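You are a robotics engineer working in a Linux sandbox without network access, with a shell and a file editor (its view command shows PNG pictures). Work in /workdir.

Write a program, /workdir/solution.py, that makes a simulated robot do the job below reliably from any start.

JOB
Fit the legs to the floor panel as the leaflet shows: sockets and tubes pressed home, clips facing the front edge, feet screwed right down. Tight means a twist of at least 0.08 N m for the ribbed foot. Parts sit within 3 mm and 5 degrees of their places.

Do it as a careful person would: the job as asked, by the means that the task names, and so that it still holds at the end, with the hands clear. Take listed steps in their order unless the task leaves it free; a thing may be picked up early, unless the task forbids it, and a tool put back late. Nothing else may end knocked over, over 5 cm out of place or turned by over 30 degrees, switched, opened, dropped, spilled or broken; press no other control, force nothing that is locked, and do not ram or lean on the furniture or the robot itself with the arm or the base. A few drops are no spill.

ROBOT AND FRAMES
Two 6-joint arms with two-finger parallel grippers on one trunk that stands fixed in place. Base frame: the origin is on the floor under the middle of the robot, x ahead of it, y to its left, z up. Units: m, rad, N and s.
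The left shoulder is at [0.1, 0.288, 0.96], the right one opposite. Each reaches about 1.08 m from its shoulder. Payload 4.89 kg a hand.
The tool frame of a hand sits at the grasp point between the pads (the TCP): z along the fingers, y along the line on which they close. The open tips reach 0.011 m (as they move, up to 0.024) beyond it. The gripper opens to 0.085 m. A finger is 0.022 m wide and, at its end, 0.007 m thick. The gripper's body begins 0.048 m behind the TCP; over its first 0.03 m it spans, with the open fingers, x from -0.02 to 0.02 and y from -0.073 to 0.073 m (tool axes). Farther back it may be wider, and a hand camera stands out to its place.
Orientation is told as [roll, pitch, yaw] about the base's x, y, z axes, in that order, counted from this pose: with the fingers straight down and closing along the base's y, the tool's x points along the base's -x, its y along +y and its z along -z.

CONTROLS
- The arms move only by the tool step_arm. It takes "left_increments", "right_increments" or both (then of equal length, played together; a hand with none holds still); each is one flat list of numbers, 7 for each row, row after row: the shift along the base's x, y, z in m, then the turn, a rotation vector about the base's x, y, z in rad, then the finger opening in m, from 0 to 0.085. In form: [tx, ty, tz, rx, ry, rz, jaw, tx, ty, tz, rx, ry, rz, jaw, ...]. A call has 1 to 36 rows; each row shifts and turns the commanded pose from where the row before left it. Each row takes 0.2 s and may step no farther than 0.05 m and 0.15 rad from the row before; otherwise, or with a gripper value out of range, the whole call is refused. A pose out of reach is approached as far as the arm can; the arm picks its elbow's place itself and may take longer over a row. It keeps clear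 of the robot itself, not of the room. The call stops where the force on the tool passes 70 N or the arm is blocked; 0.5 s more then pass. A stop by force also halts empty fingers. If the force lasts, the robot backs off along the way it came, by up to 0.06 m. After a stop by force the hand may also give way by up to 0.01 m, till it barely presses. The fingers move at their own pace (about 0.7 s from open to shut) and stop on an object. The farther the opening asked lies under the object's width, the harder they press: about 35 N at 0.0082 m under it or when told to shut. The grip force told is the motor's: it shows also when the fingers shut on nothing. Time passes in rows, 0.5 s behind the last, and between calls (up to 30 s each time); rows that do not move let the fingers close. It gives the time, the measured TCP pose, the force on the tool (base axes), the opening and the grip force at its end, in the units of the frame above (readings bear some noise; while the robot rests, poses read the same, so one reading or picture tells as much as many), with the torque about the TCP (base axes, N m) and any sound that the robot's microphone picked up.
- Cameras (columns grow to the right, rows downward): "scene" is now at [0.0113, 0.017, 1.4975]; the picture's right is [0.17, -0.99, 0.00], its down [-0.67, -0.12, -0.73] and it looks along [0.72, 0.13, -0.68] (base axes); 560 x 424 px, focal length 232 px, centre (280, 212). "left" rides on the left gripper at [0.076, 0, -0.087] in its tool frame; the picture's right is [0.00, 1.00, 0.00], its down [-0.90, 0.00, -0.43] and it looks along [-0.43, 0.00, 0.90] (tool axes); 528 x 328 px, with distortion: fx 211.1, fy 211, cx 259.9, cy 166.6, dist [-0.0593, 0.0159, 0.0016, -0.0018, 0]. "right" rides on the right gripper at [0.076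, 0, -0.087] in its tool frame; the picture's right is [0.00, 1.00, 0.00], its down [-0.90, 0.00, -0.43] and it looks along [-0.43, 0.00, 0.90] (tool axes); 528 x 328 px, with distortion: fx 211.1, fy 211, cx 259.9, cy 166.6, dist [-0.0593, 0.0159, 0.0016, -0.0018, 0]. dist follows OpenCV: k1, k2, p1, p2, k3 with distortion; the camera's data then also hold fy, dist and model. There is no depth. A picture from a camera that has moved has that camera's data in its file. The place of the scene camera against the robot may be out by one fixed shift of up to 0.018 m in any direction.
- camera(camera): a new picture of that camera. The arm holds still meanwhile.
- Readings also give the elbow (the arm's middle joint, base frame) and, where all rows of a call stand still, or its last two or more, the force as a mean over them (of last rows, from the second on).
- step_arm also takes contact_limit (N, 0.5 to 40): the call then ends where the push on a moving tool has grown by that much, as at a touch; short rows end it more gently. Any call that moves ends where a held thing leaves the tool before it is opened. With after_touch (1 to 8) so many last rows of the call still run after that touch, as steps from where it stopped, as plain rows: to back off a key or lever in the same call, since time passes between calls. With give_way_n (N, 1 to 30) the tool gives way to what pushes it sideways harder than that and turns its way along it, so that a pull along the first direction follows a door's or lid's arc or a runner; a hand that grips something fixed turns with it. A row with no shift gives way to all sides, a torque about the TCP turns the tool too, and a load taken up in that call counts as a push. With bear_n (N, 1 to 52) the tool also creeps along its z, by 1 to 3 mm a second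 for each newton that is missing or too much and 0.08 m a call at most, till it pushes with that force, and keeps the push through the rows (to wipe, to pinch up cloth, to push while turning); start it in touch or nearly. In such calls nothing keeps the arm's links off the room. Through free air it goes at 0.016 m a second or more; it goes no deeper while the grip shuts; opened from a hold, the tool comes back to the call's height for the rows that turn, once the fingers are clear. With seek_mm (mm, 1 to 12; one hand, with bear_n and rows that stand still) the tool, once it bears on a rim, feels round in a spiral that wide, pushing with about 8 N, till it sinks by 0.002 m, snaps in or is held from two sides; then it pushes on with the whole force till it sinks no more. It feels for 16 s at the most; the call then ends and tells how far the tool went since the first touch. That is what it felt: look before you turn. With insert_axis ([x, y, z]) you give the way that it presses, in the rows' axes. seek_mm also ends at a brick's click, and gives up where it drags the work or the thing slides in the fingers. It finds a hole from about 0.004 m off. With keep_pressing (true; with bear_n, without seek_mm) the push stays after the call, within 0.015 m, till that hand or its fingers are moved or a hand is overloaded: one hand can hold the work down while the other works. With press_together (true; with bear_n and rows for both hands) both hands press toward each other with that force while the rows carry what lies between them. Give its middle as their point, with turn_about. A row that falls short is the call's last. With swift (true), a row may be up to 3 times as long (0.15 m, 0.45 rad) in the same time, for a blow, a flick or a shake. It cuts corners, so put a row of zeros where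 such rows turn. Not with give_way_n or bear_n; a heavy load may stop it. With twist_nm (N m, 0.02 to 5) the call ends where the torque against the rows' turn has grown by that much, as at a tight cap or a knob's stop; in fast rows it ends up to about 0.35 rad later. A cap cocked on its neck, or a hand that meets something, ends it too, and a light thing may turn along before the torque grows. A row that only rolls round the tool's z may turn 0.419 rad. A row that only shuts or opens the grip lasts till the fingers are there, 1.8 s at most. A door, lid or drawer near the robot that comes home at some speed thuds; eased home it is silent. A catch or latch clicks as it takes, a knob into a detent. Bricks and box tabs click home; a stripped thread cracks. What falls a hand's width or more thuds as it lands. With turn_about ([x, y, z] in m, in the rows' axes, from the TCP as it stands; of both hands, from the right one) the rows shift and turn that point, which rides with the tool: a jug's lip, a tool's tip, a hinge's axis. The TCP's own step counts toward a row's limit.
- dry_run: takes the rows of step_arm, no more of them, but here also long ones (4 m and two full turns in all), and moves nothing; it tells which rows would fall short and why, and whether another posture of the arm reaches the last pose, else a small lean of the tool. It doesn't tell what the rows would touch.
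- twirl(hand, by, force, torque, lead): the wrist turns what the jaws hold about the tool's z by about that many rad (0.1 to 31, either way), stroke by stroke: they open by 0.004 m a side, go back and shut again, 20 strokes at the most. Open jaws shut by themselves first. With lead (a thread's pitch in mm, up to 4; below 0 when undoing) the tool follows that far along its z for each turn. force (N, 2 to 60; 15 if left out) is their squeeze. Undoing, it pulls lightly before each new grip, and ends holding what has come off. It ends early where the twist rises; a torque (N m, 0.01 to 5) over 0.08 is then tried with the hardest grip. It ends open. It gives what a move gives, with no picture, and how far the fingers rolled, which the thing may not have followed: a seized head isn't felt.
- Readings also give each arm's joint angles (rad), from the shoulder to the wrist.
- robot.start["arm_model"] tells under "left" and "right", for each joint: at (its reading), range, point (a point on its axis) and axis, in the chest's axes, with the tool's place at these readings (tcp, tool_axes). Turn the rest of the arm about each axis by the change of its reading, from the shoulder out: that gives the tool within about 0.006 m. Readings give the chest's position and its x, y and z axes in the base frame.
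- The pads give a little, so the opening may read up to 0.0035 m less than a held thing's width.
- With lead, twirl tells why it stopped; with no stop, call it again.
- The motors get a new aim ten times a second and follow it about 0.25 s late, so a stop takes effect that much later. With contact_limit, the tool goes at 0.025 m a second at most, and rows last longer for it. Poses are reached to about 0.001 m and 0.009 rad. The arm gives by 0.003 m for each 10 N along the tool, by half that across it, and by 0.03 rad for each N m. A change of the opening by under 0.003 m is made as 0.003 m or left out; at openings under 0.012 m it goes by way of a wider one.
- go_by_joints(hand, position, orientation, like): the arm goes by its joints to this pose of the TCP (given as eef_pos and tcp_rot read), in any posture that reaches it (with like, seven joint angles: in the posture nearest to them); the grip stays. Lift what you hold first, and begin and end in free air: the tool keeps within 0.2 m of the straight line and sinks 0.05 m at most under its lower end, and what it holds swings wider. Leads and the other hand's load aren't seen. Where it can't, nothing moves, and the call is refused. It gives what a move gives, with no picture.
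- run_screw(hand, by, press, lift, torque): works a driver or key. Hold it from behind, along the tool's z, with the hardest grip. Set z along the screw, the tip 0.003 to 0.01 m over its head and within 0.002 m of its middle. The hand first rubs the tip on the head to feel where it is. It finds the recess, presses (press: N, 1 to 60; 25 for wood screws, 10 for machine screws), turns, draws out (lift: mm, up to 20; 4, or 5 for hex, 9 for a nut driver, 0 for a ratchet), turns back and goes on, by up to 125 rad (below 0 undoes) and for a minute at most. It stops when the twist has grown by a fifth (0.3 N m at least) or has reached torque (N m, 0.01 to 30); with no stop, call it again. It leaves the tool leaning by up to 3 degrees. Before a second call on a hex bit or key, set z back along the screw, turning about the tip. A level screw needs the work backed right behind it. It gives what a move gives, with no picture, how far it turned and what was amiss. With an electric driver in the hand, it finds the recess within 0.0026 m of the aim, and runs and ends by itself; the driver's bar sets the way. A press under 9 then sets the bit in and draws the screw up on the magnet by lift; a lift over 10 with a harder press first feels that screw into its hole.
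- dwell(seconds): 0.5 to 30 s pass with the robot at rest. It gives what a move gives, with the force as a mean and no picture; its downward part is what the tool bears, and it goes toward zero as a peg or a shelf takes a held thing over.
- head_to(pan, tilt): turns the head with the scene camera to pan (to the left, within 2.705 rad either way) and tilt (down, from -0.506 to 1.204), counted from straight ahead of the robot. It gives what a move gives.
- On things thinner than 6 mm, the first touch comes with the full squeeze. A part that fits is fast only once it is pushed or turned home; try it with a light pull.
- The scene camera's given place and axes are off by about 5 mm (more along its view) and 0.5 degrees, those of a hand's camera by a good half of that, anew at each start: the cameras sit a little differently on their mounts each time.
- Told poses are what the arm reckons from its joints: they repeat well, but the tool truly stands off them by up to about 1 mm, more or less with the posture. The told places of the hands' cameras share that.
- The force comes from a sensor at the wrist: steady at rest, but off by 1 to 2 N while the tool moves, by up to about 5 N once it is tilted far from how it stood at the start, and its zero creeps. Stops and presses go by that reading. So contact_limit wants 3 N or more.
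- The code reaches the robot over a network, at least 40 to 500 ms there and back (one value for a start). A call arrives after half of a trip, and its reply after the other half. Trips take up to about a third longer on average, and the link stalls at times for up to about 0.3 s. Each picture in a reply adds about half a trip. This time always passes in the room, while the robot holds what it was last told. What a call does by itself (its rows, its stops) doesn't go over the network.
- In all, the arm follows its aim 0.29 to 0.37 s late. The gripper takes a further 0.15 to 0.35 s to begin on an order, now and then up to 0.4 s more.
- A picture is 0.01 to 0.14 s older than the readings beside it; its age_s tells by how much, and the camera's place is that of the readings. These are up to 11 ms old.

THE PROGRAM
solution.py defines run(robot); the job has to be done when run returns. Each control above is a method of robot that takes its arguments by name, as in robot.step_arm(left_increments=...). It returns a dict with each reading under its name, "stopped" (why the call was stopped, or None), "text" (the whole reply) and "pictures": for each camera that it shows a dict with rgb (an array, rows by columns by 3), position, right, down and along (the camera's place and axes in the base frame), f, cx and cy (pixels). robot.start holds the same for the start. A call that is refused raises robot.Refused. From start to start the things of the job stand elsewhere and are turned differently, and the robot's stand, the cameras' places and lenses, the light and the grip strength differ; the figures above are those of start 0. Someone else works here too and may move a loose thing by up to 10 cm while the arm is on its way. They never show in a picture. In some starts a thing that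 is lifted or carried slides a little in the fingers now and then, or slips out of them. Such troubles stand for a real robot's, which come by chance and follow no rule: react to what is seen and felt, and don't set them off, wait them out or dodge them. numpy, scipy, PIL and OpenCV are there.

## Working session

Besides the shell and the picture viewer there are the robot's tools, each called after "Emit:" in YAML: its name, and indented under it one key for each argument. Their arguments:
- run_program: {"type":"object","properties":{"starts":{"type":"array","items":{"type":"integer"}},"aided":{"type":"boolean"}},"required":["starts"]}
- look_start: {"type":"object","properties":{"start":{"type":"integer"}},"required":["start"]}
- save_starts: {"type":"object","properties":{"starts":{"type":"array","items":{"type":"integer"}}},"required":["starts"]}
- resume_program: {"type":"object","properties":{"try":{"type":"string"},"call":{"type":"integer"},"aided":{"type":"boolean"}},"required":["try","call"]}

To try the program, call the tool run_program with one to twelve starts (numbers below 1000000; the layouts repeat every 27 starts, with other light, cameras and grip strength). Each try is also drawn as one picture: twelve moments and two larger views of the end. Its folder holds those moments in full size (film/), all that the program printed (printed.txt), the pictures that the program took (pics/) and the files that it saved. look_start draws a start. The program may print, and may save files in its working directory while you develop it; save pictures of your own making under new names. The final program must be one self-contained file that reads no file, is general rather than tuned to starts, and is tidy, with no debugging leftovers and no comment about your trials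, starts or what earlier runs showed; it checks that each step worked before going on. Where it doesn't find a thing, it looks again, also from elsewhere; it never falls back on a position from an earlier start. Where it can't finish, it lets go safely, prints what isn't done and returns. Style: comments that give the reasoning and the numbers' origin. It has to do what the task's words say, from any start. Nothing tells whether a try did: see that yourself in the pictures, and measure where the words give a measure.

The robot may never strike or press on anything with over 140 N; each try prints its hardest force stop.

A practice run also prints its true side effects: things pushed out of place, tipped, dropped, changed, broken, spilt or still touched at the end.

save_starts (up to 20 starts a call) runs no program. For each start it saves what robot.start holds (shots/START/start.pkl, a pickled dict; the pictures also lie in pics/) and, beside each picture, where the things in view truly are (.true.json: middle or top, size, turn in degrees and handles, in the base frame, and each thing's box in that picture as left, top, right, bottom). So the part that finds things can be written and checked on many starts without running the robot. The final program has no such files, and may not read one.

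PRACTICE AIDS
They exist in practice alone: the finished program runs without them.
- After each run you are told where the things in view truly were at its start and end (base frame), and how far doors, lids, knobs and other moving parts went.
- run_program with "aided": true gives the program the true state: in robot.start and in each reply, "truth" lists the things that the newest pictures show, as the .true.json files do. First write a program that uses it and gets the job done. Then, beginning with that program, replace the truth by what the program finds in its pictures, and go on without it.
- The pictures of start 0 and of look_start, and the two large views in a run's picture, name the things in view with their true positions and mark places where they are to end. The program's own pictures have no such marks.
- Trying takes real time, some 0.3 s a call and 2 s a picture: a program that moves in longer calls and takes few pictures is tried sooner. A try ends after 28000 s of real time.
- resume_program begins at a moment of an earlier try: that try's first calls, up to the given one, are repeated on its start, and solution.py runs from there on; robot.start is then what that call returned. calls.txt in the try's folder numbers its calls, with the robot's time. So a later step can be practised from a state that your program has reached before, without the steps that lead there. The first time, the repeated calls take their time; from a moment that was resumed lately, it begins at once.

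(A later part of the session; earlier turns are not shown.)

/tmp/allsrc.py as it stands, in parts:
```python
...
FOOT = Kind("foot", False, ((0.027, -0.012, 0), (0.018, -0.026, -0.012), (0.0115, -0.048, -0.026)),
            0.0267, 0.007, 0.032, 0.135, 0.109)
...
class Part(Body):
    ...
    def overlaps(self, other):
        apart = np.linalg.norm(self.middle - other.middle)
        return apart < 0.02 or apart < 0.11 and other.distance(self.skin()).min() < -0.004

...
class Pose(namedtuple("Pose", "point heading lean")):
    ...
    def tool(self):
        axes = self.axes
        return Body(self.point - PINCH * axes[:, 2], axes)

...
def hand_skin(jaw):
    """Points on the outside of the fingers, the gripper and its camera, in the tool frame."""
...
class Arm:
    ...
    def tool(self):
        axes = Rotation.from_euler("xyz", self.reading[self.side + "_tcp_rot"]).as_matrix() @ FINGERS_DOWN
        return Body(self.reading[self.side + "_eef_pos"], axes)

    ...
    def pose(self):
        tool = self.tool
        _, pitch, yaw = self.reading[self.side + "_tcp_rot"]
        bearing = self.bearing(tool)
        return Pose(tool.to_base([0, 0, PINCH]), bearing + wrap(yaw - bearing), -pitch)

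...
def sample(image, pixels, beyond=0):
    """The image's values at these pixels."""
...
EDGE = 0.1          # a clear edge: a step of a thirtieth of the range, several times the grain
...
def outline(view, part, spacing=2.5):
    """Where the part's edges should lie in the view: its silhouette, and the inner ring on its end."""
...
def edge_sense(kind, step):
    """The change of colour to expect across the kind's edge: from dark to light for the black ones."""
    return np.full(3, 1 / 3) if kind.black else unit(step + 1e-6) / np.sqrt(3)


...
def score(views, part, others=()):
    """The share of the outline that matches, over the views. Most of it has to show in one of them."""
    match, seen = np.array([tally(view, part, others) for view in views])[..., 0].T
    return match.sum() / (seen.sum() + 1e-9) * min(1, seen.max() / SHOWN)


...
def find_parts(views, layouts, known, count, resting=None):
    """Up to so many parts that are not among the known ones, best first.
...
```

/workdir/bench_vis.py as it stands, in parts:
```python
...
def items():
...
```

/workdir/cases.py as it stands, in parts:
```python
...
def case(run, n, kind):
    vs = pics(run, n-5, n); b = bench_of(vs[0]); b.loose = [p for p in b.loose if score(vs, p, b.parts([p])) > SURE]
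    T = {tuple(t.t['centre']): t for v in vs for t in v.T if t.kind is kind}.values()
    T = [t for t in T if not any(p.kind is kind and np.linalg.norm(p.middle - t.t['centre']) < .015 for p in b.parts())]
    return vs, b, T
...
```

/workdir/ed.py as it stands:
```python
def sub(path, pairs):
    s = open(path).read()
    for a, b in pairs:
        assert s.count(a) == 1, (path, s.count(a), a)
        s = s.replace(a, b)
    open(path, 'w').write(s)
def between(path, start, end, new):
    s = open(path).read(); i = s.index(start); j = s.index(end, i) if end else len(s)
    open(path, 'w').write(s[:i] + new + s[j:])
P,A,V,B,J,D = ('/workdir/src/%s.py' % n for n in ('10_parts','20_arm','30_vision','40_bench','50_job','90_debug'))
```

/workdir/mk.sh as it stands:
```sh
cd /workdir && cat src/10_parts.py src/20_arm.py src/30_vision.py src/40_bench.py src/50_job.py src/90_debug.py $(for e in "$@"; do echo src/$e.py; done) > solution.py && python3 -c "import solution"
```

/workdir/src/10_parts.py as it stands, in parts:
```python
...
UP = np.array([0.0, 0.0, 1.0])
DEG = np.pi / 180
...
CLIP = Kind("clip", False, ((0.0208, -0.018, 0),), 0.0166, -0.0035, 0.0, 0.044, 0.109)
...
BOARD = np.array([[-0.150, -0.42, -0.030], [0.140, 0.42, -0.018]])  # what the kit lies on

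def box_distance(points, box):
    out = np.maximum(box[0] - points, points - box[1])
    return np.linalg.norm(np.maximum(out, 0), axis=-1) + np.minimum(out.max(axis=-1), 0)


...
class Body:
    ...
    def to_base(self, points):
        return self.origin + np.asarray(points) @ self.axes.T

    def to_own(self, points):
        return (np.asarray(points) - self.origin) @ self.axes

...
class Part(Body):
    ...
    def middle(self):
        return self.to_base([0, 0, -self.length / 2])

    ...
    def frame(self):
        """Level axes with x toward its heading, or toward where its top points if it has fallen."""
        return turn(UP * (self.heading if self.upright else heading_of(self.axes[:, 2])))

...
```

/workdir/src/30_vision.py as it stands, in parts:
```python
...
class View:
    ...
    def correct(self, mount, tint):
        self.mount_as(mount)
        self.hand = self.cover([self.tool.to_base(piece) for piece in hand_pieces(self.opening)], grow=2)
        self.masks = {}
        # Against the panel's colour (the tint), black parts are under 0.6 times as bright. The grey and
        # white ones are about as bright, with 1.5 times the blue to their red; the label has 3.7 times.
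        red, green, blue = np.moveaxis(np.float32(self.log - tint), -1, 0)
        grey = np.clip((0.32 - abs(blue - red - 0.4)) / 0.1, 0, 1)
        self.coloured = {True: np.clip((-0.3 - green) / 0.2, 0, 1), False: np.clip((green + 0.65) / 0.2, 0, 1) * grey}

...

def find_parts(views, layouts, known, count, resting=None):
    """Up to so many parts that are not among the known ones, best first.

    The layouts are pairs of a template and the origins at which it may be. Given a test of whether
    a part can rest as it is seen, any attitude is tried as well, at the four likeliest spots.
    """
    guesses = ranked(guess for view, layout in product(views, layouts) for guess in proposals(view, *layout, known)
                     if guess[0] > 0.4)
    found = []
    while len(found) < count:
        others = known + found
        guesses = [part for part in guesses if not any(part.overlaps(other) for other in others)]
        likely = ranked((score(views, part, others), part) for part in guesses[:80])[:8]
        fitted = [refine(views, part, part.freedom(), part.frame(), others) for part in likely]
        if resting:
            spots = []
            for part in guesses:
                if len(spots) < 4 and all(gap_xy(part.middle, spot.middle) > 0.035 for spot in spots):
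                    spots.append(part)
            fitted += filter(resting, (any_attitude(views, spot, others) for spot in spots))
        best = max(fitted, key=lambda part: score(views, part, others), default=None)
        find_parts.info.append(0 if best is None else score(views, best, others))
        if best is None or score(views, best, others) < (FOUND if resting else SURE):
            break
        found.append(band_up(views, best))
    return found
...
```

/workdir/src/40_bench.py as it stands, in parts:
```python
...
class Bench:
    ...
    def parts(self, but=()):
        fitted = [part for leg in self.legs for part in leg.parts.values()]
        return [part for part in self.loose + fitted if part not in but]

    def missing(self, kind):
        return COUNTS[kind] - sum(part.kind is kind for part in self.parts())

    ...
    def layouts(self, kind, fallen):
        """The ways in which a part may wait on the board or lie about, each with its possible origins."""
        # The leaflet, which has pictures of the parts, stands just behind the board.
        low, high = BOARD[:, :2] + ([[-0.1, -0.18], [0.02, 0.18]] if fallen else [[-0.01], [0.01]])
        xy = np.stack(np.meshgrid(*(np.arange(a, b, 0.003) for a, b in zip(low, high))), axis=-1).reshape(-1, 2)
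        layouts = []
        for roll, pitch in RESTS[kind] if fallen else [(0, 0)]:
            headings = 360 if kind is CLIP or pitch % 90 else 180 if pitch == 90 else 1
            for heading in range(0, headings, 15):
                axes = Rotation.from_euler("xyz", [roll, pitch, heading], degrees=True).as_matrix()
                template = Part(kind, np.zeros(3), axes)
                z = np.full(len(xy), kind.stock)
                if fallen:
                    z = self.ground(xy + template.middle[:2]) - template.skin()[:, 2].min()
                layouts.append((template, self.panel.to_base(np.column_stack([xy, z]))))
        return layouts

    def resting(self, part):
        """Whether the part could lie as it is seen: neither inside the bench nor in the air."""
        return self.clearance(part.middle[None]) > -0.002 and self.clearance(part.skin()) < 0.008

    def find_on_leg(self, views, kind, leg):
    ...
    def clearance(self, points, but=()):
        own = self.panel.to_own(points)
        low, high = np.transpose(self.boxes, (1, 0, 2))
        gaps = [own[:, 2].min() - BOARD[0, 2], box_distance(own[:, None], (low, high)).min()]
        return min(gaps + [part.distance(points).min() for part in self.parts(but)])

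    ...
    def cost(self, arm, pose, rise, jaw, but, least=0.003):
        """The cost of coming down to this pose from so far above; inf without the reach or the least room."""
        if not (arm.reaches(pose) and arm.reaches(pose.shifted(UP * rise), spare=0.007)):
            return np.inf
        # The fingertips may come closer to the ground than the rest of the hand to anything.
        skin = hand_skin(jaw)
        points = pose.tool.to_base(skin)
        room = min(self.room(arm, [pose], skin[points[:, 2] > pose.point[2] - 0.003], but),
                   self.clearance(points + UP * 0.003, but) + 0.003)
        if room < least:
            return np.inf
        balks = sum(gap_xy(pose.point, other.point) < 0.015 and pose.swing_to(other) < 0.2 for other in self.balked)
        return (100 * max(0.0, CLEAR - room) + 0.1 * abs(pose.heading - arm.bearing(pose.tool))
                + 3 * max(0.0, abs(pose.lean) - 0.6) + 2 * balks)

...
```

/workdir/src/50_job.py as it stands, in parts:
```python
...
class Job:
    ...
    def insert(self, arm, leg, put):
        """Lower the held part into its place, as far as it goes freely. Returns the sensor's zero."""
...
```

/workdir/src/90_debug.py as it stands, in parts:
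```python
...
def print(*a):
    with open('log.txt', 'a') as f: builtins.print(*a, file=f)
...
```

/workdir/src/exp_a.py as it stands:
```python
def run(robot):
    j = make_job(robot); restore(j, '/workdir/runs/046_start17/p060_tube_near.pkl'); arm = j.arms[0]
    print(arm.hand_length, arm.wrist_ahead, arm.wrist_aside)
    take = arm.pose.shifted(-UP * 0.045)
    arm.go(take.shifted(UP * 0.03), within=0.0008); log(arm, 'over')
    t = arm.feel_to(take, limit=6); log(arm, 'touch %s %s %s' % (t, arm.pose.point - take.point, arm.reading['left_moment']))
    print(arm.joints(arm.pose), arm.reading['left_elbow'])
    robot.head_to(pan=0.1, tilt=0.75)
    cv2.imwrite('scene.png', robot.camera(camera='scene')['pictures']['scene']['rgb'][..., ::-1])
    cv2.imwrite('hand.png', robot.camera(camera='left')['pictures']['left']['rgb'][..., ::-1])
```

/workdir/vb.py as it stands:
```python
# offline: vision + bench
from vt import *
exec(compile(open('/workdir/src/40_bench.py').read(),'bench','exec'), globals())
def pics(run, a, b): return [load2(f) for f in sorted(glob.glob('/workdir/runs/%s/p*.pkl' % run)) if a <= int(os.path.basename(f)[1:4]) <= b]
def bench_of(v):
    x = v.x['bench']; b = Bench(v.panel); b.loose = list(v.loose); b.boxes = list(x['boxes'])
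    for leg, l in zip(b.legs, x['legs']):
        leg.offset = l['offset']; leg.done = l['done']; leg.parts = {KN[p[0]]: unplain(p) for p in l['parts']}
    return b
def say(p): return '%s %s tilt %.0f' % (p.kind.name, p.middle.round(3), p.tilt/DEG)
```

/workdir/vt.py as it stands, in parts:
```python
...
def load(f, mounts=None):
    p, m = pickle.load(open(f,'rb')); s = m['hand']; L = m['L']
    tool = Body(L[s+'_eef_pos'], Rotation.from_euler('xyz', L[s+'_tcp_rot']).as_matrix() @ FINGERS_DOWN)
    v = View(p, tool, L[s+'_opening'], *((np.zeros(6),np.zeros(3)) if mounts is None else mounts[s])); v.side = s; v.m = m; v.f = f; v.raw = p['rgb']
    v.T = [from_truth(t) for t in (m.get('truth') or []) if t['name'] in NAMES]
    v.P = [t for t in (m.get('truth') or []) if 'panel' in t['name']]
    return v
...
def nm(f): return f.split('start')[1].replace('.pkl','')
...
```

View /tmp/m.png

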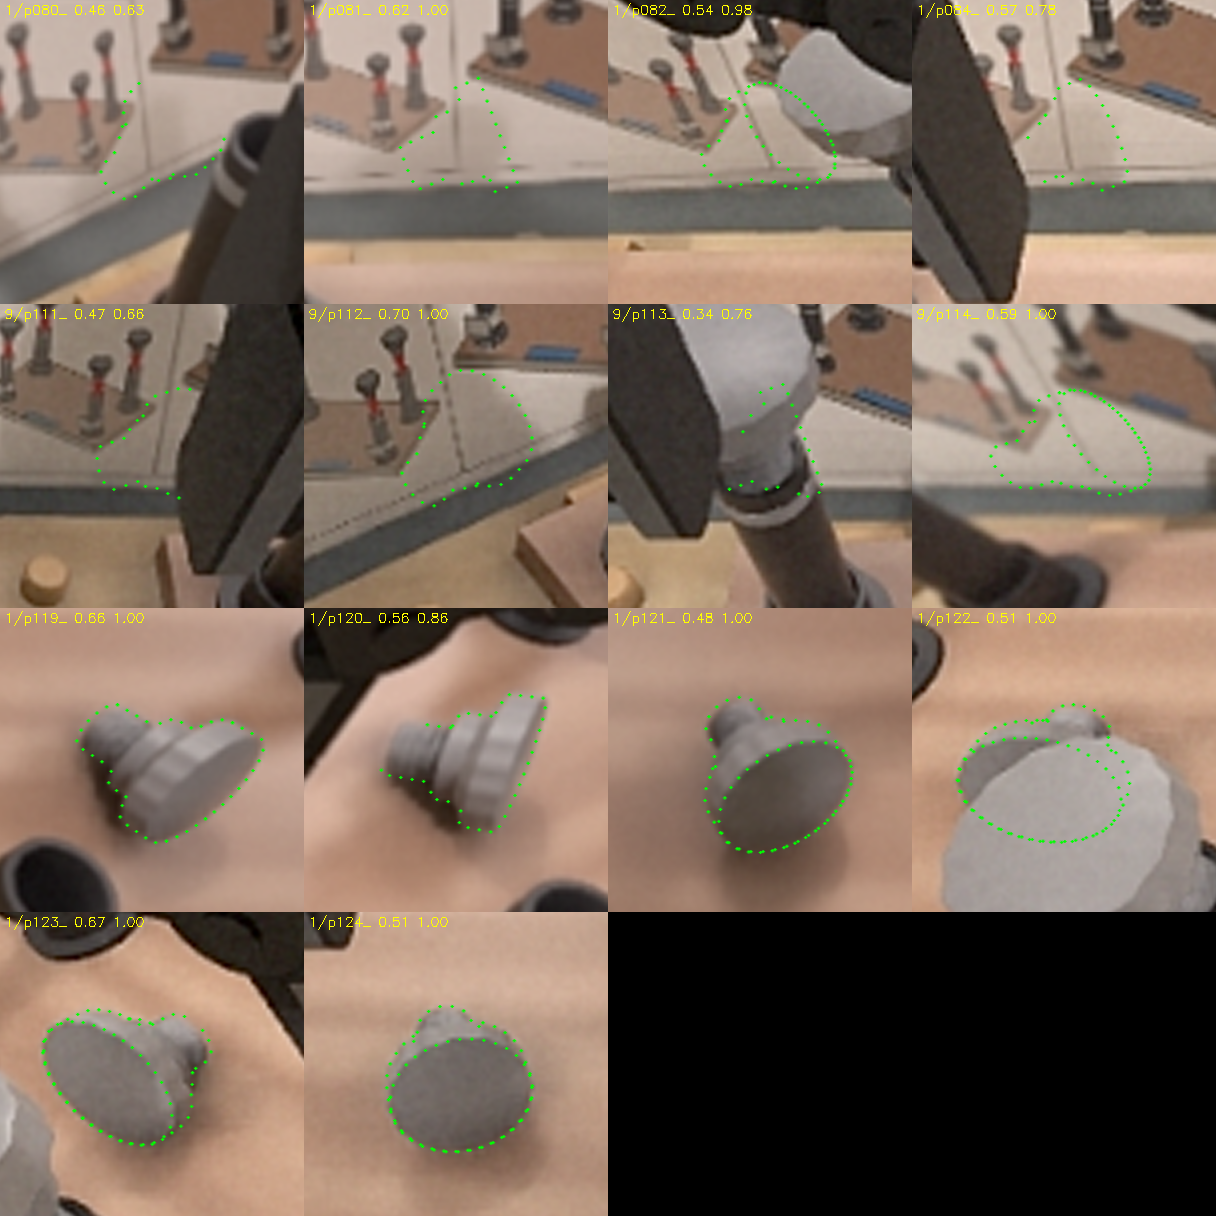

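```bash
cd /workdir && cat > /tmp/h2.py <<'EOF'
import pickle,glob,re,os
seen={}
for r in sorted(glob.glob('/workdir/runs/0[2-4]*')):
    s=int(r.split('start')[1])
    if s in seen: continue
    for f in sorted(glob.glob(r+'/p0[01]*.pkl')):
        try: t=pickle.load(open(f,'rb'))[1].get('truth') or []
        except Exception: continue
        l=[x for x in t if 'leaflet' in x['name']]
        if l: seen[s]=l[0]; break
for s in sorted(seen): print(s,{k:v for k,v in seen[s].items() if k not in('name','box','boxes')})
EOF
./py /tmp/h2.py | cut -c1-220
```

```text
0 {'centre': [1.093, 0.107, 0.873], 'size': [0.42, 0.193, 0.265], 'yaw': -94.0, 'tilt': 0, 'foot_top_z': [0.74, 1.005]}
2 {'centre': [1.11, 0.201, 0.873], 'size': [0.42, 0.193, 0.265], 'yaw': -96.0, 'tilt': 0, 'foot_top_z': [0.74, 1.005]}
3 {'centre': [1.11, 0.248, 0.873], 'size': [0.42, 0.193, 0.265], 'yaw': -92.0, 'tilt': 0, 'foot_top_z': [0.74, 1.005]}
5 {'centre': [1.091, 0.075, 0.873], 'size': [0.42, 0.193, 0.265], 'yaw': -89.0, 'tilt': 0, 'foot_top_z': [0.74, 1.005]}
6 {'centre': [1.095, 0.209, 0.873], 'size': [0.42, 0.193, 0.265], 'yaw': -96.0, 'tilt': 0, 'foot_top_z': [0.74, 1.005]}
9 {'centre': [1.081, 0.293, 0.873], 'size': [0.42, 0.193, 0.265], 'yaw': -91.0, 'tilt': 0, 'foot_top_z': [0.74, 1.005]}
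10 {'centre': [1.107, 0.054, 0.873], 'size': [0.42, 0.193, 0.265], 'yaw': -88.0, 'tilt': 0, 'foot_top_z': [0.74, 1.005]}
11 {'centre': [1.109, 0.064, 0.873], 'size': [0.42, 0.193, 0.265], 'yaw': -100.0, 'tilt': 0, 'foot_top_z': [0.74, 1.005]}
12 {'centre': [1.086, 0.232, 0.873], 'size': [0.42, 0.193, 0.265], 'yaw': -91.0, 'tilt': 0, 'foot_top_z': [0.74, 1.005]}
17 {'centre': [1.11, 0.196, 0.873], 'size': [0.42, 0.193, 0.265], 'yaw': -97.0, 'tilt': 0, 'foot_top_z': [0.74, 1.005]}
18 {'centre': [1.104, 0.208, 0.873], 'size': [0.42, 0.193, 0.265], 'yaw': -87.0, 'tilt': 0, 'foot_top_z': [0.74, 1.005]}
19 {'centre': [1.107, 0.221, 0.873], 'size': [0.42, 0.193, 0.265], 'yaw': -81.0, 'tilt': 0, 'foot_top_z': [0.74, 1.005]}
20 {'centre': [1.109, 0.129, 0.873], 'size': [0.42, 0.193, 0.265], 'yaw': -88.0, 'tilt': 0, 'foot_top_z': [0.74, 1.005]}
22 {'centre': [1.085, 0.135, 0.873], 'size': [0.42, 0.193, 0.265], 'yaw': -91.0, 'tilt': 0, 'foot_top_z': [0.74, 1.005]}
23 {'centre': [1.089, 0.26, 0.873], 'size': [0.42, 0.193, 0.265], 'yaw': -92.0, 'tilt': 0, 'foot_top_z': [0.74, 1.005]}
24 {'centre': [1.103, 0.149, 0.873], 'size': [0.42, 0.193, 0.265], 'yaw': -97.0, 'tilt': 0, 'foot_top_z': [0.74, 1.005]}
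25 {'centre': [1.089, 0.223, 0.873], 'size': [0.42, 0.193, 0.265], 'yaw': -91.0, 'tilt': 0, 'foot_top_z': [0.74, 1.005]}
26 {'centre': [1.077, 0.163, 0.873], 'size': [0.42, 0.193, 0.265], 'yaw': -89.0, 'tilt': 0, 'foot_top_z': [0.74, 1.005]}
```

```bash
cd /workdir && cat > /tmp/h3.py <<'EOF'
import sys; sys.path.insert(0,'/workdir')
from vb import *
np.set_printoptions(linewidth=220,suppress=True,precision=2)
run='049_start1'; vs=pics(run,119,124); nxt=pics(run,131,131)[0]
p=[q for q in nxt.loose if q.kind is FOOT and not q.upright][0]
for v in vs:
    line=outline(v,p,spacing=4); px=line.pixels
    steps=np.diff([sample(v.soft,px+w*line.normals) for w in (-4,-1.3,1.3,4)],axis=0)
    wi,ac,wo=(steps*edge_sense(p.kind,steps[1])).sum(-1)
    m=np.clip(ac/(1.5*np.maximum(EDGE,np.maximum(wi,wo))),0,1)
    c=sample(v.coloured[False],px-1.5*line.normals)
    tint=v.x['arms'][v.side]['tint']
    L=lambda d:sample(v.log,px+d*line.normals)-tint
    br=lambda d:L(d)[:,2]-L(d)[:,0]
    print(nm(v.f),'edge %.2f  abs-only %.2f colour %.2f'%(m.mean(),np.clip(ac/.15,0,1).mean(),c.mean()),'inner',line.inner.mean().round(2))
    print('  m ',m[::2]); print('  in',br(-2)[::2]); print('  ou',br(2.5)[::2]); print('  g ',L(-1.5)[::2,1])
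EOF
./py /tmp/h3.py
```

```text
1/p119_survey edge 0.92  abs-only 0.99 colour 0.60 inner 0.0
  m  [0.94 1.   1.   1.   1.   1.   1.   1.   1.   0.88 1.   0.85 1.   0.95 0.81 0.68 0.96 0.82]
  in [0.12 0.37 0.36 0.3  0.22 0.18 0.18 0.17 0.2  0.21 0.11 0.35 0.06 0.24 0.32 0.38 0.25 0.22]
  ou [-0.18 -0.01 -0.05 -0.08  0.12  0.11  0.1   0.11  0.12  0.07 -0.16  0.08 -0.22  0.06  0.08  0.1  -0.1  -0.  ]
  g  [-1.02  0.04 -0.04 -0.31 -0.32 -0.31 -0.36 -0.47 -0.63 -0.83 -1.12 -0.01 -1.11 -0.46 -0.08 -0.06 -1.04 -0.99]
1/p120_survey edge 0.85  abs-only 0.98 colour 0.67 inner 0.0
  m  [1.   1.   1.   1.   1.   1.   1.   0.46 1.   1.   1.   1.   0.97 0.97 0.75 1.   0.46]
  in [0.05 0.39 0.35 0.32 0.28 0.27 0.25 0.24 0.08 0.09 0.37 0.11 0.14 0.33 0.37 0.36 0.23]
  ou [-0.19  0.18 -0.07  0.1   0.08  0.06  0.04  0.06  0.04 -0.16 -0.05 -0.12  0.06  0.14  0.14  0.01 -0.1 ]
  g  [-0.98  0.1   0.05 -0.05 -0.22 -0.25 -0.2  -0.34 -0.73 -1.17  0.06 -0.93 -0.55 -0.14 -0.01 -0.24 -1.01]
1/p121_survey edge 0.88  abs-only 0.91 colour 0.36 inner 0.41
  m  [1.   0.53 0.44 0.69 1.   1.   1.   1.   1.   1.   1.   1.   0.86 0.97 0.94 1.   1.   1.   1.   0.92 0.67 1.   1.   0.75 0.94 1.   0.62 0.79]
  in [0.12 0.07 0.09 0.14 0.2  0.19 0.27 0.31 0.27 0.25 0.2  0.15 0.23 0.32 0.33 0.26 0.24 0.2  0.16 0.1  0.06 0.07 0.14 0.31 0.33 0.24 0.32 0.37]
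  ou [-0.04 -0.07 -0.06  0.06  0.29  0.38  0.37  0.33  0.02 -0.   -0.01 -0.03  0.08  0.01  0.01  0.01 -0.01 -0.01 -0.04 -0.06 -0.08  0.01  0.05  0.11  0.02  0.05  0.05  0.06]
  g  [-1.01 -1.09 -1.07 -0.94 -0.85 -0.9  -0.73 -0.59 -0.57 -0.47 -0.6  -0.9  -0.56 -0.15 -0.2  -0.57 -0.46 -0.59 -0.86 -1.04 -1.09 -1.05 -0.79 -0.5  -0.16 -0.52 -0.16 -0.21]
1/p122_survey edge 0.51  abs-only 0.53 colour 0.98 inner 0.44
  m  [0.06 0.03 0.14 0.32 0.4  1.   1.   1.   1.   1.   0.17 0.03 0.24 0.15 1.   1.   0.82 1.   0.65 0.12 0.04 0.1  0.05 0.08 0.08 0.34 0.32 1.   0.22 1.   1.   1.  ]
  in [0.4  0.41 0.41 0.4  0.4  0.32 0.34 0.37 0.38 0.37 0.41 0.4  0.41 0.41 0.32 0.33 0.36 0.35 0.35 0.41 0.41 0.41 0.4  0.4  0.4  0.4  0.4  0.31 0.41 0.38 0.35 0.27]
  ou [ 0.41  0.4   0.4   0.4   0.39 -0.05  0.    0.13  0.3   0.35  0.38  0.4   0.42  0.42 -0.06  0.03 -0.02 -0.03  0.07  0.4   0.41  0.41  0.41  0.41  0.41  0.4   0.39 -0.06  0.4  -0.01  0.02 -0.06]
  g  [-0.03 -0.06 -0.07 -0.07 -0.07 -0.44 -0.42 -0.43 -0.46 -0.46 -0.04 -0.01  0.02 -0.   -0.41 -0.34 -0.08 -0.11 -0.19  0.04  0.04 -0.01 -0.03 -0.06 -0.07 -0.07 -0.08 -0.43  0.01 -0.03 -0.09 -0.58]
1/p123_survey edge 0.92  abs-only 0.96 colour 0.61 inner 0.43
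  m  [1.   1.   1.   1.   1.   1.   1.   1.   1.   1.   0.92 1.   1.   1.   1.   0.42 1.   1.   0.48 0.53 1.   1.   1.   1.   1.   1.   0.4  1.   0.73 1.  ]
  in [0.25 0.26 0.25 0.27 0.3  0.31 0.34 0.36 0.37 0.35 0.33 0.35 0.29 0.29 0.33 0.35 0.34 0.37 0.18 0.26 0.25 0.25 0.25 0.26 0.3  0.34 0.22 0.36 0.29 0.26]
  ou [-0.04 -0.03 -0.05 -0.05 -0.05 -0.04 -0.01  0.27  0.36  0.35  0.31  0.25 -0.   -0.05 -0.04  0.02  0.01  0.02 -0.02 -0.03 -0.04 -0.03 -0.05 -0.05 -0.05 -0.03  0.03 -0.03 -0.03 -0.02]
  g  [-0.87 -0.73 -0.59 -0.5  -0.45 -0.42 -0.4  -0.42 -0.48 -0.52 -0.47 -0.34 -0.73 -0.42 -0.4  -0.04 -0.08 -0.18 -0.73 -0.71 -0.89 -0.75 -0.59 -0.52 -0.45 -0.17 -0.86 -0.06 -0.23 -0.82]
1/p124_survey edge 0.93  abs-only 0.99 colour 0.40 inner 0.45
  m  [1.   0.93 1.   1.   1.   1.   1.   1.   1.   0.76 1.   0.9  1.   0.34 0.71 0.69 0.99 1.   1.   1.   0.92 1.   1.   1.   1.   1.   1.   1.  ]
  in [0.24 0.24 0.26 0.3  0.35 0.37 0.37 0.36 0.37 0.33 0.31 0.26 0.23 0.32 0.36 0.36 0.32 0.3  0.27 0.26 0.23 0.23 0.25 0.29 0.34 0.37 0.36 0.36]
  ou [-0.05 -0.04 -0.01  0.03  0.07  0.25  0.36  0.38  0.3   0.16  0.1   0.06 -0.03  0.08  0.08  0.1   0.11  0.12  0.09  0.03 -0.05 -0.04 -0.02  0.03  0.05  0.1   0.09  0.11]
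  g  [-0.93 -0.88 -0.76 -0.66 -0.53 -0.55 -0.55 -0.59 -0.64 -0.61 -0.52 -0.77 -0.96 -0.27 -0.15 -0.21 -0.42 -0.6  -0.6  -0.81 -0.94 -0.89 -0.78 -0.66 -0.53 -0.24 -0.2  -0.19]
```

```bash
cd /workdir && cat cases.py; cat /tmp/g3.py; cat /tmp/g4.py
```

```text
from vb import *
CASES = [('043_start12',70,CLIP),('043_start9',70,CLIP),('045_start10',22,SOCKET),('045_start10',40,SOCKET),('045_start11',31,SOCKET),('045_start15',40,SOCKET),
 ('045_start15',48,SOCKET),('045_start15',57,SOCKET),('045_start2',49,SOCKET),('045_start11',73,TUBE),('045_start11',102,TUBE),('045_start15',96,TUBE),('045_start10',101,TUBE),('045_start2',94,TUBE),('043_start1',69,CLIP)]
def case(run, n, kind):
    vs = pics(run, n-5, n); b = bench_of(vs[0]); b.loose = [p for p in b.loose if score(vs, p, b.parts([p])) > SURE]
    T = {tuple(t.t['centre']): t for v in vs for t in v.T if t.kind is kind}.values()
    T = [t for t in T if not any(p.kind is kind and np.linalg.norm(p.middle - t.t['centre']) < .015 for p in b.parts())]
    return vs, b, T
if __name__ == '__main__':
    ims=[]; names=[]
    for i,c in enumerate(CASES):
        vs,b,T = case(*c); print(i, c[:2], [(t.t['centre'], t.t['tilt']) for t in T], b.missing(c[2]))
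        if not T: continue
        p = np.array(T[-1].t['centre'])
        v = max(vs, key=lambda v: v.free(v.project(p + ring(.03,0,8))).sum() + 3*unit(v.camera.origin-p)[2])
        ims.append(crop(canvas(v,2,.6),v,p,2,52)); names.append(str(i))
    show(ims,5,names)
import sys,time; sys.path.insert(0,'/workdir')
from cases import *
for i,cs in enumerate(CASES):
    if i%2!=int(sys.argv[1]) or i in (6,7,14): continue
    vs,b,T=case(*cs); kind=cs[2]; c=np.array(T[-1].t['centre']); t=time.time()
    F=find_parts(vs,b.layouts(kind,False)+b.layouts(kind,True),b.parts(),b.missing(kind),b.resting)
    print(i,kind.name,'true tilt',T[-1].t['tilt'],np.round(find_parts.info,2),' | '.join('%s t%.0f'%(np.int32(1000*(p.middle-c)),p.tilt/DEG) for p in F),round(time.time()-t),flush=True); find_parts.info.clear()
    pickle.dump([(p.origin,p.axes) for p in F],open('/tmp/found%d.pkl'%i,'wb'))
import sys,time; sys.path.insert(0,'/workdir')
from cases import *
class R: start = pickle.load(open('/workdir/shots/0/start.pkl','rb'))
arms=[Arm(R,'left'),Arm(R,'right')]
f = lambda q: '%s h%.0f l%.0f' % (q.point.round(3), q.heading/DEG, q.lean/DEG)
for i in (1,2,3,4,9,10,11,12,13):
    vs,b,T=case(*CASES[i]); kind=CASES[i][2]; F=pickle.load(open('/tmp/found%d.pkl'%i,'rb'))
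    if i==10:
        v=pics('045_start11',108,109)[-1]; p=[q for q in v.loose if not q.upright][0]
    else: p=Part(kind,*F[0])
    b.loose.append(p); leg=[l for l in b.legs if kind in l.kinds and kind not in l.parts][0]; t=time.time()
    try:
        P=b.plan_fitting(arms,p,leg) or b.plan_turning(arms,p)
        print(i,say(p),P.arm.side,'%.1f jaw %.3f'%(P.cost,P.jaw),f(P.take),'->',f(P.put),P.laid and round(P.laid.tilt/DEG),round(time.time()-t))
    except Trouble as e: print(i,say(p),e)
```

```bash
cd /workdir && sed -i 's#046_start17/p060_tube_near#049_start9/p093_foot_near#' src/exp_a.py && sh mk.sh exp_resume exp_a; python3 -c "
import pickle; print(pickle.load(open('runs/049_start9/p093_foot_near.pkl','rb'))[1]['call'])"; grep -n camera runs/049_start9/calls.txt | sed -n 93p
```

```text
488
488:488 1297.9 s camera
```

Emit:
resume_program:
  try: "049_start9"
  call: 488
  aided: true

```text
start 9: the program ran to its end; ended at 1304 s after 6 calls; force stops 0; side effects: legs board is still touched; picture: runs/050_start9/film.png
truly, at the start (base frame, m): plinth clip middle [0.913, 0.598, 0.766], turned -90.0 degrees; plinth clip middle [0.913, -0.158, 0.766], turned -90.0 degrees; leg socket middle [0.727, 0.482, 0.771], turned -90.0 degrees; leg tube middle [0.915, 0.46, 0.804], turned -90.0 degrees; ribbed foot middle [0.82, 0.482, 0.778], turned -90.0 degrees; leg socket middle [0.727, 0.577, 0.771], turned -90.0 degrees; leg tube middle [0.915, 0.525, 0.804], turned -90.0 degrees; ribbed foot middle [0.82, 0.577, 0.778], turned -90.0 degrees; leg socket middle [0.727, -0.042, 0.771], turned -90.0 degrees; leg tube middle [0.915, -0.02, 0.804], turned -90.0 degrees; ribbed foot middle [0.82, -0.042, 0.778], turned -90.0 degrees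; leg socket middle [0.727, -0.137, 0.771], turned -90.0 degrees; leg tube middle [0.915, -0.085, 0.804], turned -90.0 degrees; ribbed foot middle [0.82, -0.137, 0.778], turned -90.0 degrees
truly, at the end (base frame, m): plinth clip middle [0.744, 0.355, 0.81], turned -89.0 degrees; plinth clip middle [0.744, 0.085, 0.81], turned -91.0 degrees; leg socket middle [0.89, 0.355, 0.778], turned -100.0 degrees; leg tube middle [0.89, 0.355, 0.827], turned -117.0 degrees; ribbed foot middle [0.874, 0.513, 0.772], turned -172.0 degrees; leg socket middle [0.75, 0.355, 0.778], turned -108.0 degrees; leg tube middle [0.75, 0.355, 0.827], turned -102.0 degrees; ribbed foot middle [0.82, 0.577, 0.778], turned -90.0 degrees; leg socket middle [0.89, 0.085, 0.778], turned -78.0 degrees; leg tube middle [0.89, 0.085, 0.827], turned -75.0 degrees; ribbed foot middle [0.89, 0.085, 0.897], turned -10.0 degrees; leg socket middle [0.75, 0.085, 0.778], turned -78.0 degrees; leg tube middle [0.75, 0.085, 0.827], turned -75.0 degrees; ribbed foot middle [0.82, -0.137, 0.778], turned -90.0 degrees; leg leaflet middle [1.081, 0.293, 0.873], turned -91.0 degrees; unit floor panel middle [0.82, 0.22, 0.761], turned -90.0 degrees
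```

```bash
cd /workdir && ./py - <<'EOF'
from ed import *
sub(B,[("""        # The fingertips may come closer to the ground than the rest of the hand to anything.
        skin = hand_skin(jaw)
        points = pose.tool.to_base(skin)
        room = min(self.room(arm, [pose], skin[points[:, 2] > pose.point[2] - 0.003], but),
                   self.clearance(points + UP * 0.003, but) + 0.003)
        if room < least:
            return np.inf
""","""        # The fingertips may go right down to the ground, where the rest of the hand has to keep clear.
        skin = hand_skin(jaw)
        points = pose.tool.to_base(skin)
        room = self.room(arm, [pose], skin[points[:, 2] > pose.point[2] - 0.003], but)
        if room < least or self.clearance(points + UP * 0.002, but) < 0.0005:
            return np.inf
        room = min(room, self.clearance(points + UP * 0.003, but) + 0.003)
"""),
("""        \"\"\"Whether the part could lie as it is seen: neither inside the bench nor in the air.\"\"\"
        return self.clearance(part.middle[None]) > -0.002 and self.clearance(part.skin()) < 0.008
""","""        \"\"\"Whether the part could lie as it is seen: not inside the bench, in the air or on the leaflet's page.\"\"\"
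        return (self.clearance(part.middle[None]) > -0.002 and self.clearance(part.skin()) < 0.008
                and leaflet_distance(self.panel.to_own(part.skin())).min() > -0.005)
"""),
("""        gaps = [own[:, 2].min() - BOARD[0, 2], box_distance(own[:, None], (low, high)).min()]
""","""        gaps = [own[:, 2].min() - BOARD[0, 2], box_distance(own[:, None], (low, high)).min(),
                leaflet_distance(own).min()]
"""),
("""        # The leaflet, which has pictures of the parts, stands just behind the board.
        low, high = BOARD[:, :2] + ([[-0.1, -0.18], [0.02, 0.18]] if fallen else [[-0.01], [0.01]])
""","""        low, high = BOARD[:, :2] + ([[-0.1, -0.18], [0.05, 0.18]] if fallen else [[-0.01], [0.01]])
"""),
("""        layouts = []
        for roll""","""        xy, layouts = xy[(xy[:, 0] < LEAFLET[0]) | (abs(xy[:, 1]) > LEAFLET[1])], []
        for roll""")])
sub(P,[("""

def box_distance(points, box):""","""LEAFLET = (0.155, 0.33)     # it stands no nearer behind the board than this x, and within this y


def leaflet_distance(points):
    \"\"\"From the space that the leaflet may take up, in the panel's frame. It leans back by 27 degrees.\"\"\"
    before = ([LEAFLET[0], 0, BOARD[0, 2]] - points) @ [np.cos(27 * DEG), 0, -np.sin(27 * DEG)]
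    return np.maximum(before, abs(points[:, 1]) - LEAFLET[1])


def box_distance(points, box):""")])
sub(V,[("""        # Against the panel's colour (the tint), black parts are under 0.6 times as bright. The grey and
        # white ones are about as bright, with 1.5 times the blue to their red; the label has 3.7 times.
""","""        # Against the panel's colour (the tint), black parts are under 0.6 times as bright and the others,
        # even in shade, over 0.4 times. Grey and white have 1.5 times the blue to their red, the label 3.7.
"""),
("False: np.clip((green + 0.65) / 0.2, 0, 1) * grey}","False: np.clip((green + 1) / 0.3, 0, 1) * grey}")])
EOF
grep -n "BOARD = " -A3 src/10_parts.py
cat > /tmp/h4.py <<'EOF'
import sys,time; sys.path.insert(0,'/workdir')
from cases import *
C=[('049_start1',66,FOOT),('049_start1',84,FOOT),('049_start1',124,FOOT),('049_start1',137,FOOT),('049_start9',116,FOOT),('049_start9',85,FOOT),('049_start9',38,CLIP),('049_start14',59,CLIP),('043_start12',70,CLIP),('043_start1',69,CLIP)]
for i,cs in enumerate(C):
    if i%2!=int(sys.argv[1]): continue
    vs,b,T=case(*cs); kind=cs[2]; t=time.time()
    F=find_parts(vs,b.layouts(kind,False)+b.layouts(kind,True),b.parts(),b.missing(kind),b.resting)
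    print(cs[:2],kind.name,'true',[(x.t['centre'],x.t['tilt']) for x in T],np.round(find_parts.info,2),' | '.join('%s t%.0f'%(p.middle.round(3),p.tilt/DEG) for p in F),round(time.time()-t),flush=True); find_parts.info.clear()
EOF
(./py /tmp/h4.py 0 & ./py /tmp/h4.py 1; wait)
```

```text
81:BOARD = np.array([[-0.150, -0.42, -0.030], [0.140, 0.42, -0.018]])  # what the kit lies on
82-LEAFLET = (0.155, 0.33)     # it stands no nearer behind the board than this x, and within this y
83-
84-
('049_start1', 66) foot true [([0.878, -0.093, 0.776], 180)] [0.74] [ 0.878 -0.093  0.776] t179 47
('049_start1', 84) foot true [([0.763, 0.509, 0.787], 126)] [0.78] [0.762 0.509 0.788] t128 48
('049_start1', 124) foot true [([0.834, 0.175, 0.79], 66)] [0.77] [0.834 0.176 0.789] t66 44
('049_start1', 137) foot true [([0.883, 0.187, 0.79], 66)] [0.81] [0.882 0.187 0.789] t66 44
('049_start9', 116) foot true [([0.22, -0.072, 0.07], 180)] [0.5]  39
('049_start9', 85) foot true [([0.874, 0.513, 0.772], 66)] [0.77] [0.873 0.515 0.772] t64 40
('049_start14', 59) clip true [([0.921, -0.102, 0.761], 169)] [0.93] [ 0.913 -0.102  0.764] t169 212
('049_start9', 38) clip true [([0.873, -0.156, 0.78], 90)] [0.78] [ 0.874 -0.157  0.789] t101 234
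('043_start1', 69) clip true [([0.779, 0.118, 0.798], 90)] [0.81] [0.775 0.121 0.806] t90 196
('043_start12', 70) clip true [([0.809, 0.367, 0.787], 90)] [0.62] [0.811 0.359 0.793] t91 209
```

```bash
cd /workdir && sed -n '/STOCK p098/,/STOCK p116/p' runs/049_start1/log.txt | cut -c1-150 | grep -v "miss \|peck"; cat > /tmp/h5.py <<'EOF'
import sys; sys.path.insert(0,'/workdir')
from vb import *
v=pics('049_start1',108,108)[0]
print([say(p) for p in v.loose])
EOF
./py /tmp/h5.py
```

```text
   STOCK p098 missing ['foot'] [0.52] cpu 839
      true ribbed foot [0.763, 0.509, 0.787] tilt 126 yaw -112.0
foot rear left
      p099 near [0.87 0.87 1.  ] foot [0.8203 0.5276 0.8016] err [-1.7  0.6 -0.4] tilt 0.0/0
      p100 held [0.76 0.76 0.7 ] foot [0.8888 0.3054 0.9907] err [-0.9  0.6 -1.3] tilt 0.9/1
      p100 leg [0.97 0.97 0.7 ] tube [0.8894 0.3054 0.8786] err [-0.7  0.4 -0.4] tilt 0.0/0
   leg rear left [0.1 0.1 0. ] ['snap']
foot front right
      p101 near [0.91 0.91 1.  ] foot [ 0.8198 -0.1868  0.8012] err [-0.2  0.2 -0.8] tilt 0.0/0
INJECTED drop [0.8144, -0.1674, 0.9968] None
      [call 501 1333.7 STOP the held thing left the tool]
Trouble: the foot slipped out of the fingers
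      p107 on leg front right foot 0.13 h142.3 yaw 179.9 err [-140.2    0.1   -9.1] tilt 0.0/0
      p107 on leg front right clip 0.56 h44.1 yaw -2.0 err [-0.1  0.4 -0.3] tilt 0.0/0 dyaw 0.1
   STOCK p107 missing [] [0.9  0.99] cpu 915
      true ribbed foot [0.769, 0.512, 0.786] tilt 144 yaw -118.0
foot front right
      p108 near [0.96 0.96 0.54] foot [ 0.8199 -0.1862  0.8014] err [-0.  -0.  -0.6] tilt 1.9/0
      p109 held [0.77 0.53 0.67] foot [0.7465 0.0386 0.9905] err [ 0.4 -0.1 -1.4] tilt 2.7/0
      p109 leg [0.9  0.9  0.69] tube [0.75   0.0358 0.8786] err [-0.   0.8 -0.4] tilt 0.0/0
   leg front right [0.3 0.7 0. ] ['snap']
foot front left
   PLAN left cost 2.0 jaw 0.074 take [ 0.82  -0.186  0.794] h-29 l15 put [0.749 0.305 0.916] h1 l14  cpu 916
      p110 near [0.11 0.15 1.  ] NONE
Trouble: the foot is no longer where it was
      p116 on leg front left foot 0.14 h143.1 yaw 179.9 err [-140.5    1.6   -8.4] tilt 0.0/0
      p116 on leg front left clip 0.65 h44.1 yaw -0.4 err [-0.5 -0.2 -0.4] tilt 0.0/0 dyaw 0.7
   STOCK p116 missing [] [0.72] cpu 966
['foot [ 0.821 -0.187  0.777] tilt 1', 'foot [ 0.82  -0.187  0.777] tilt 2']
```

```bash
cd /workdir && ./py - <<'EOF'
from ed import *
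sub(V,[("""        guesses = [part for part in guesses if not any(part.overlaps(other) for other in others)]
""","""        guesses = apart_from(others, guesses)
"""),
("""        best = max(fitted, key=lambda part: score(views, part, others), default=None)
""","""        best = max(apart_from(others, fitted), key=lambda part: score(views, part, others), default=None)
"""),
("""def find_parts(views,""","""def apart_from(others, parts):
    return [part for part in parts if not any(part.overlaps(other) for other in others)]


def find_parts(views,""")])
EOF
sh mk.sh; (./py /tmp/g3.py 0 & ./py /tmp/g3.py 1; wait)
```

```text
0 clip true tilt 90 [0.62] [ 2 -7  5] t91 251
1 clip true tilt 139 [0.76] [ 1 -6  2] t139 253
2 socket true tilt 6 [0.91] [0 0 0] t6 56
3 socket true tilt 0 [0.84] [0 0 0] t1 70
4 socket true tilt 17 [0.79] [ 0  0 -1] t16 41
8 socket true tilt 0 [0.85] [0 0 0] t1 47
5 socket true tilt 0 [0.95 0.72] [ 0 -1  0] t2 | [ -7 659  -9] t1 83
9 tube true tilt 93 [0.94] [0 0 0] t92 34
10 tube true tilt 90 [0.53]  45
11 tube true tilt 80 [0.72] [ 0 -2  0] t81 34
12 tube true tilt 90 [0.73] [0 0 0] t91 44
13 tube true tilt 90 [0.82] [0 0 0] t90 32
```

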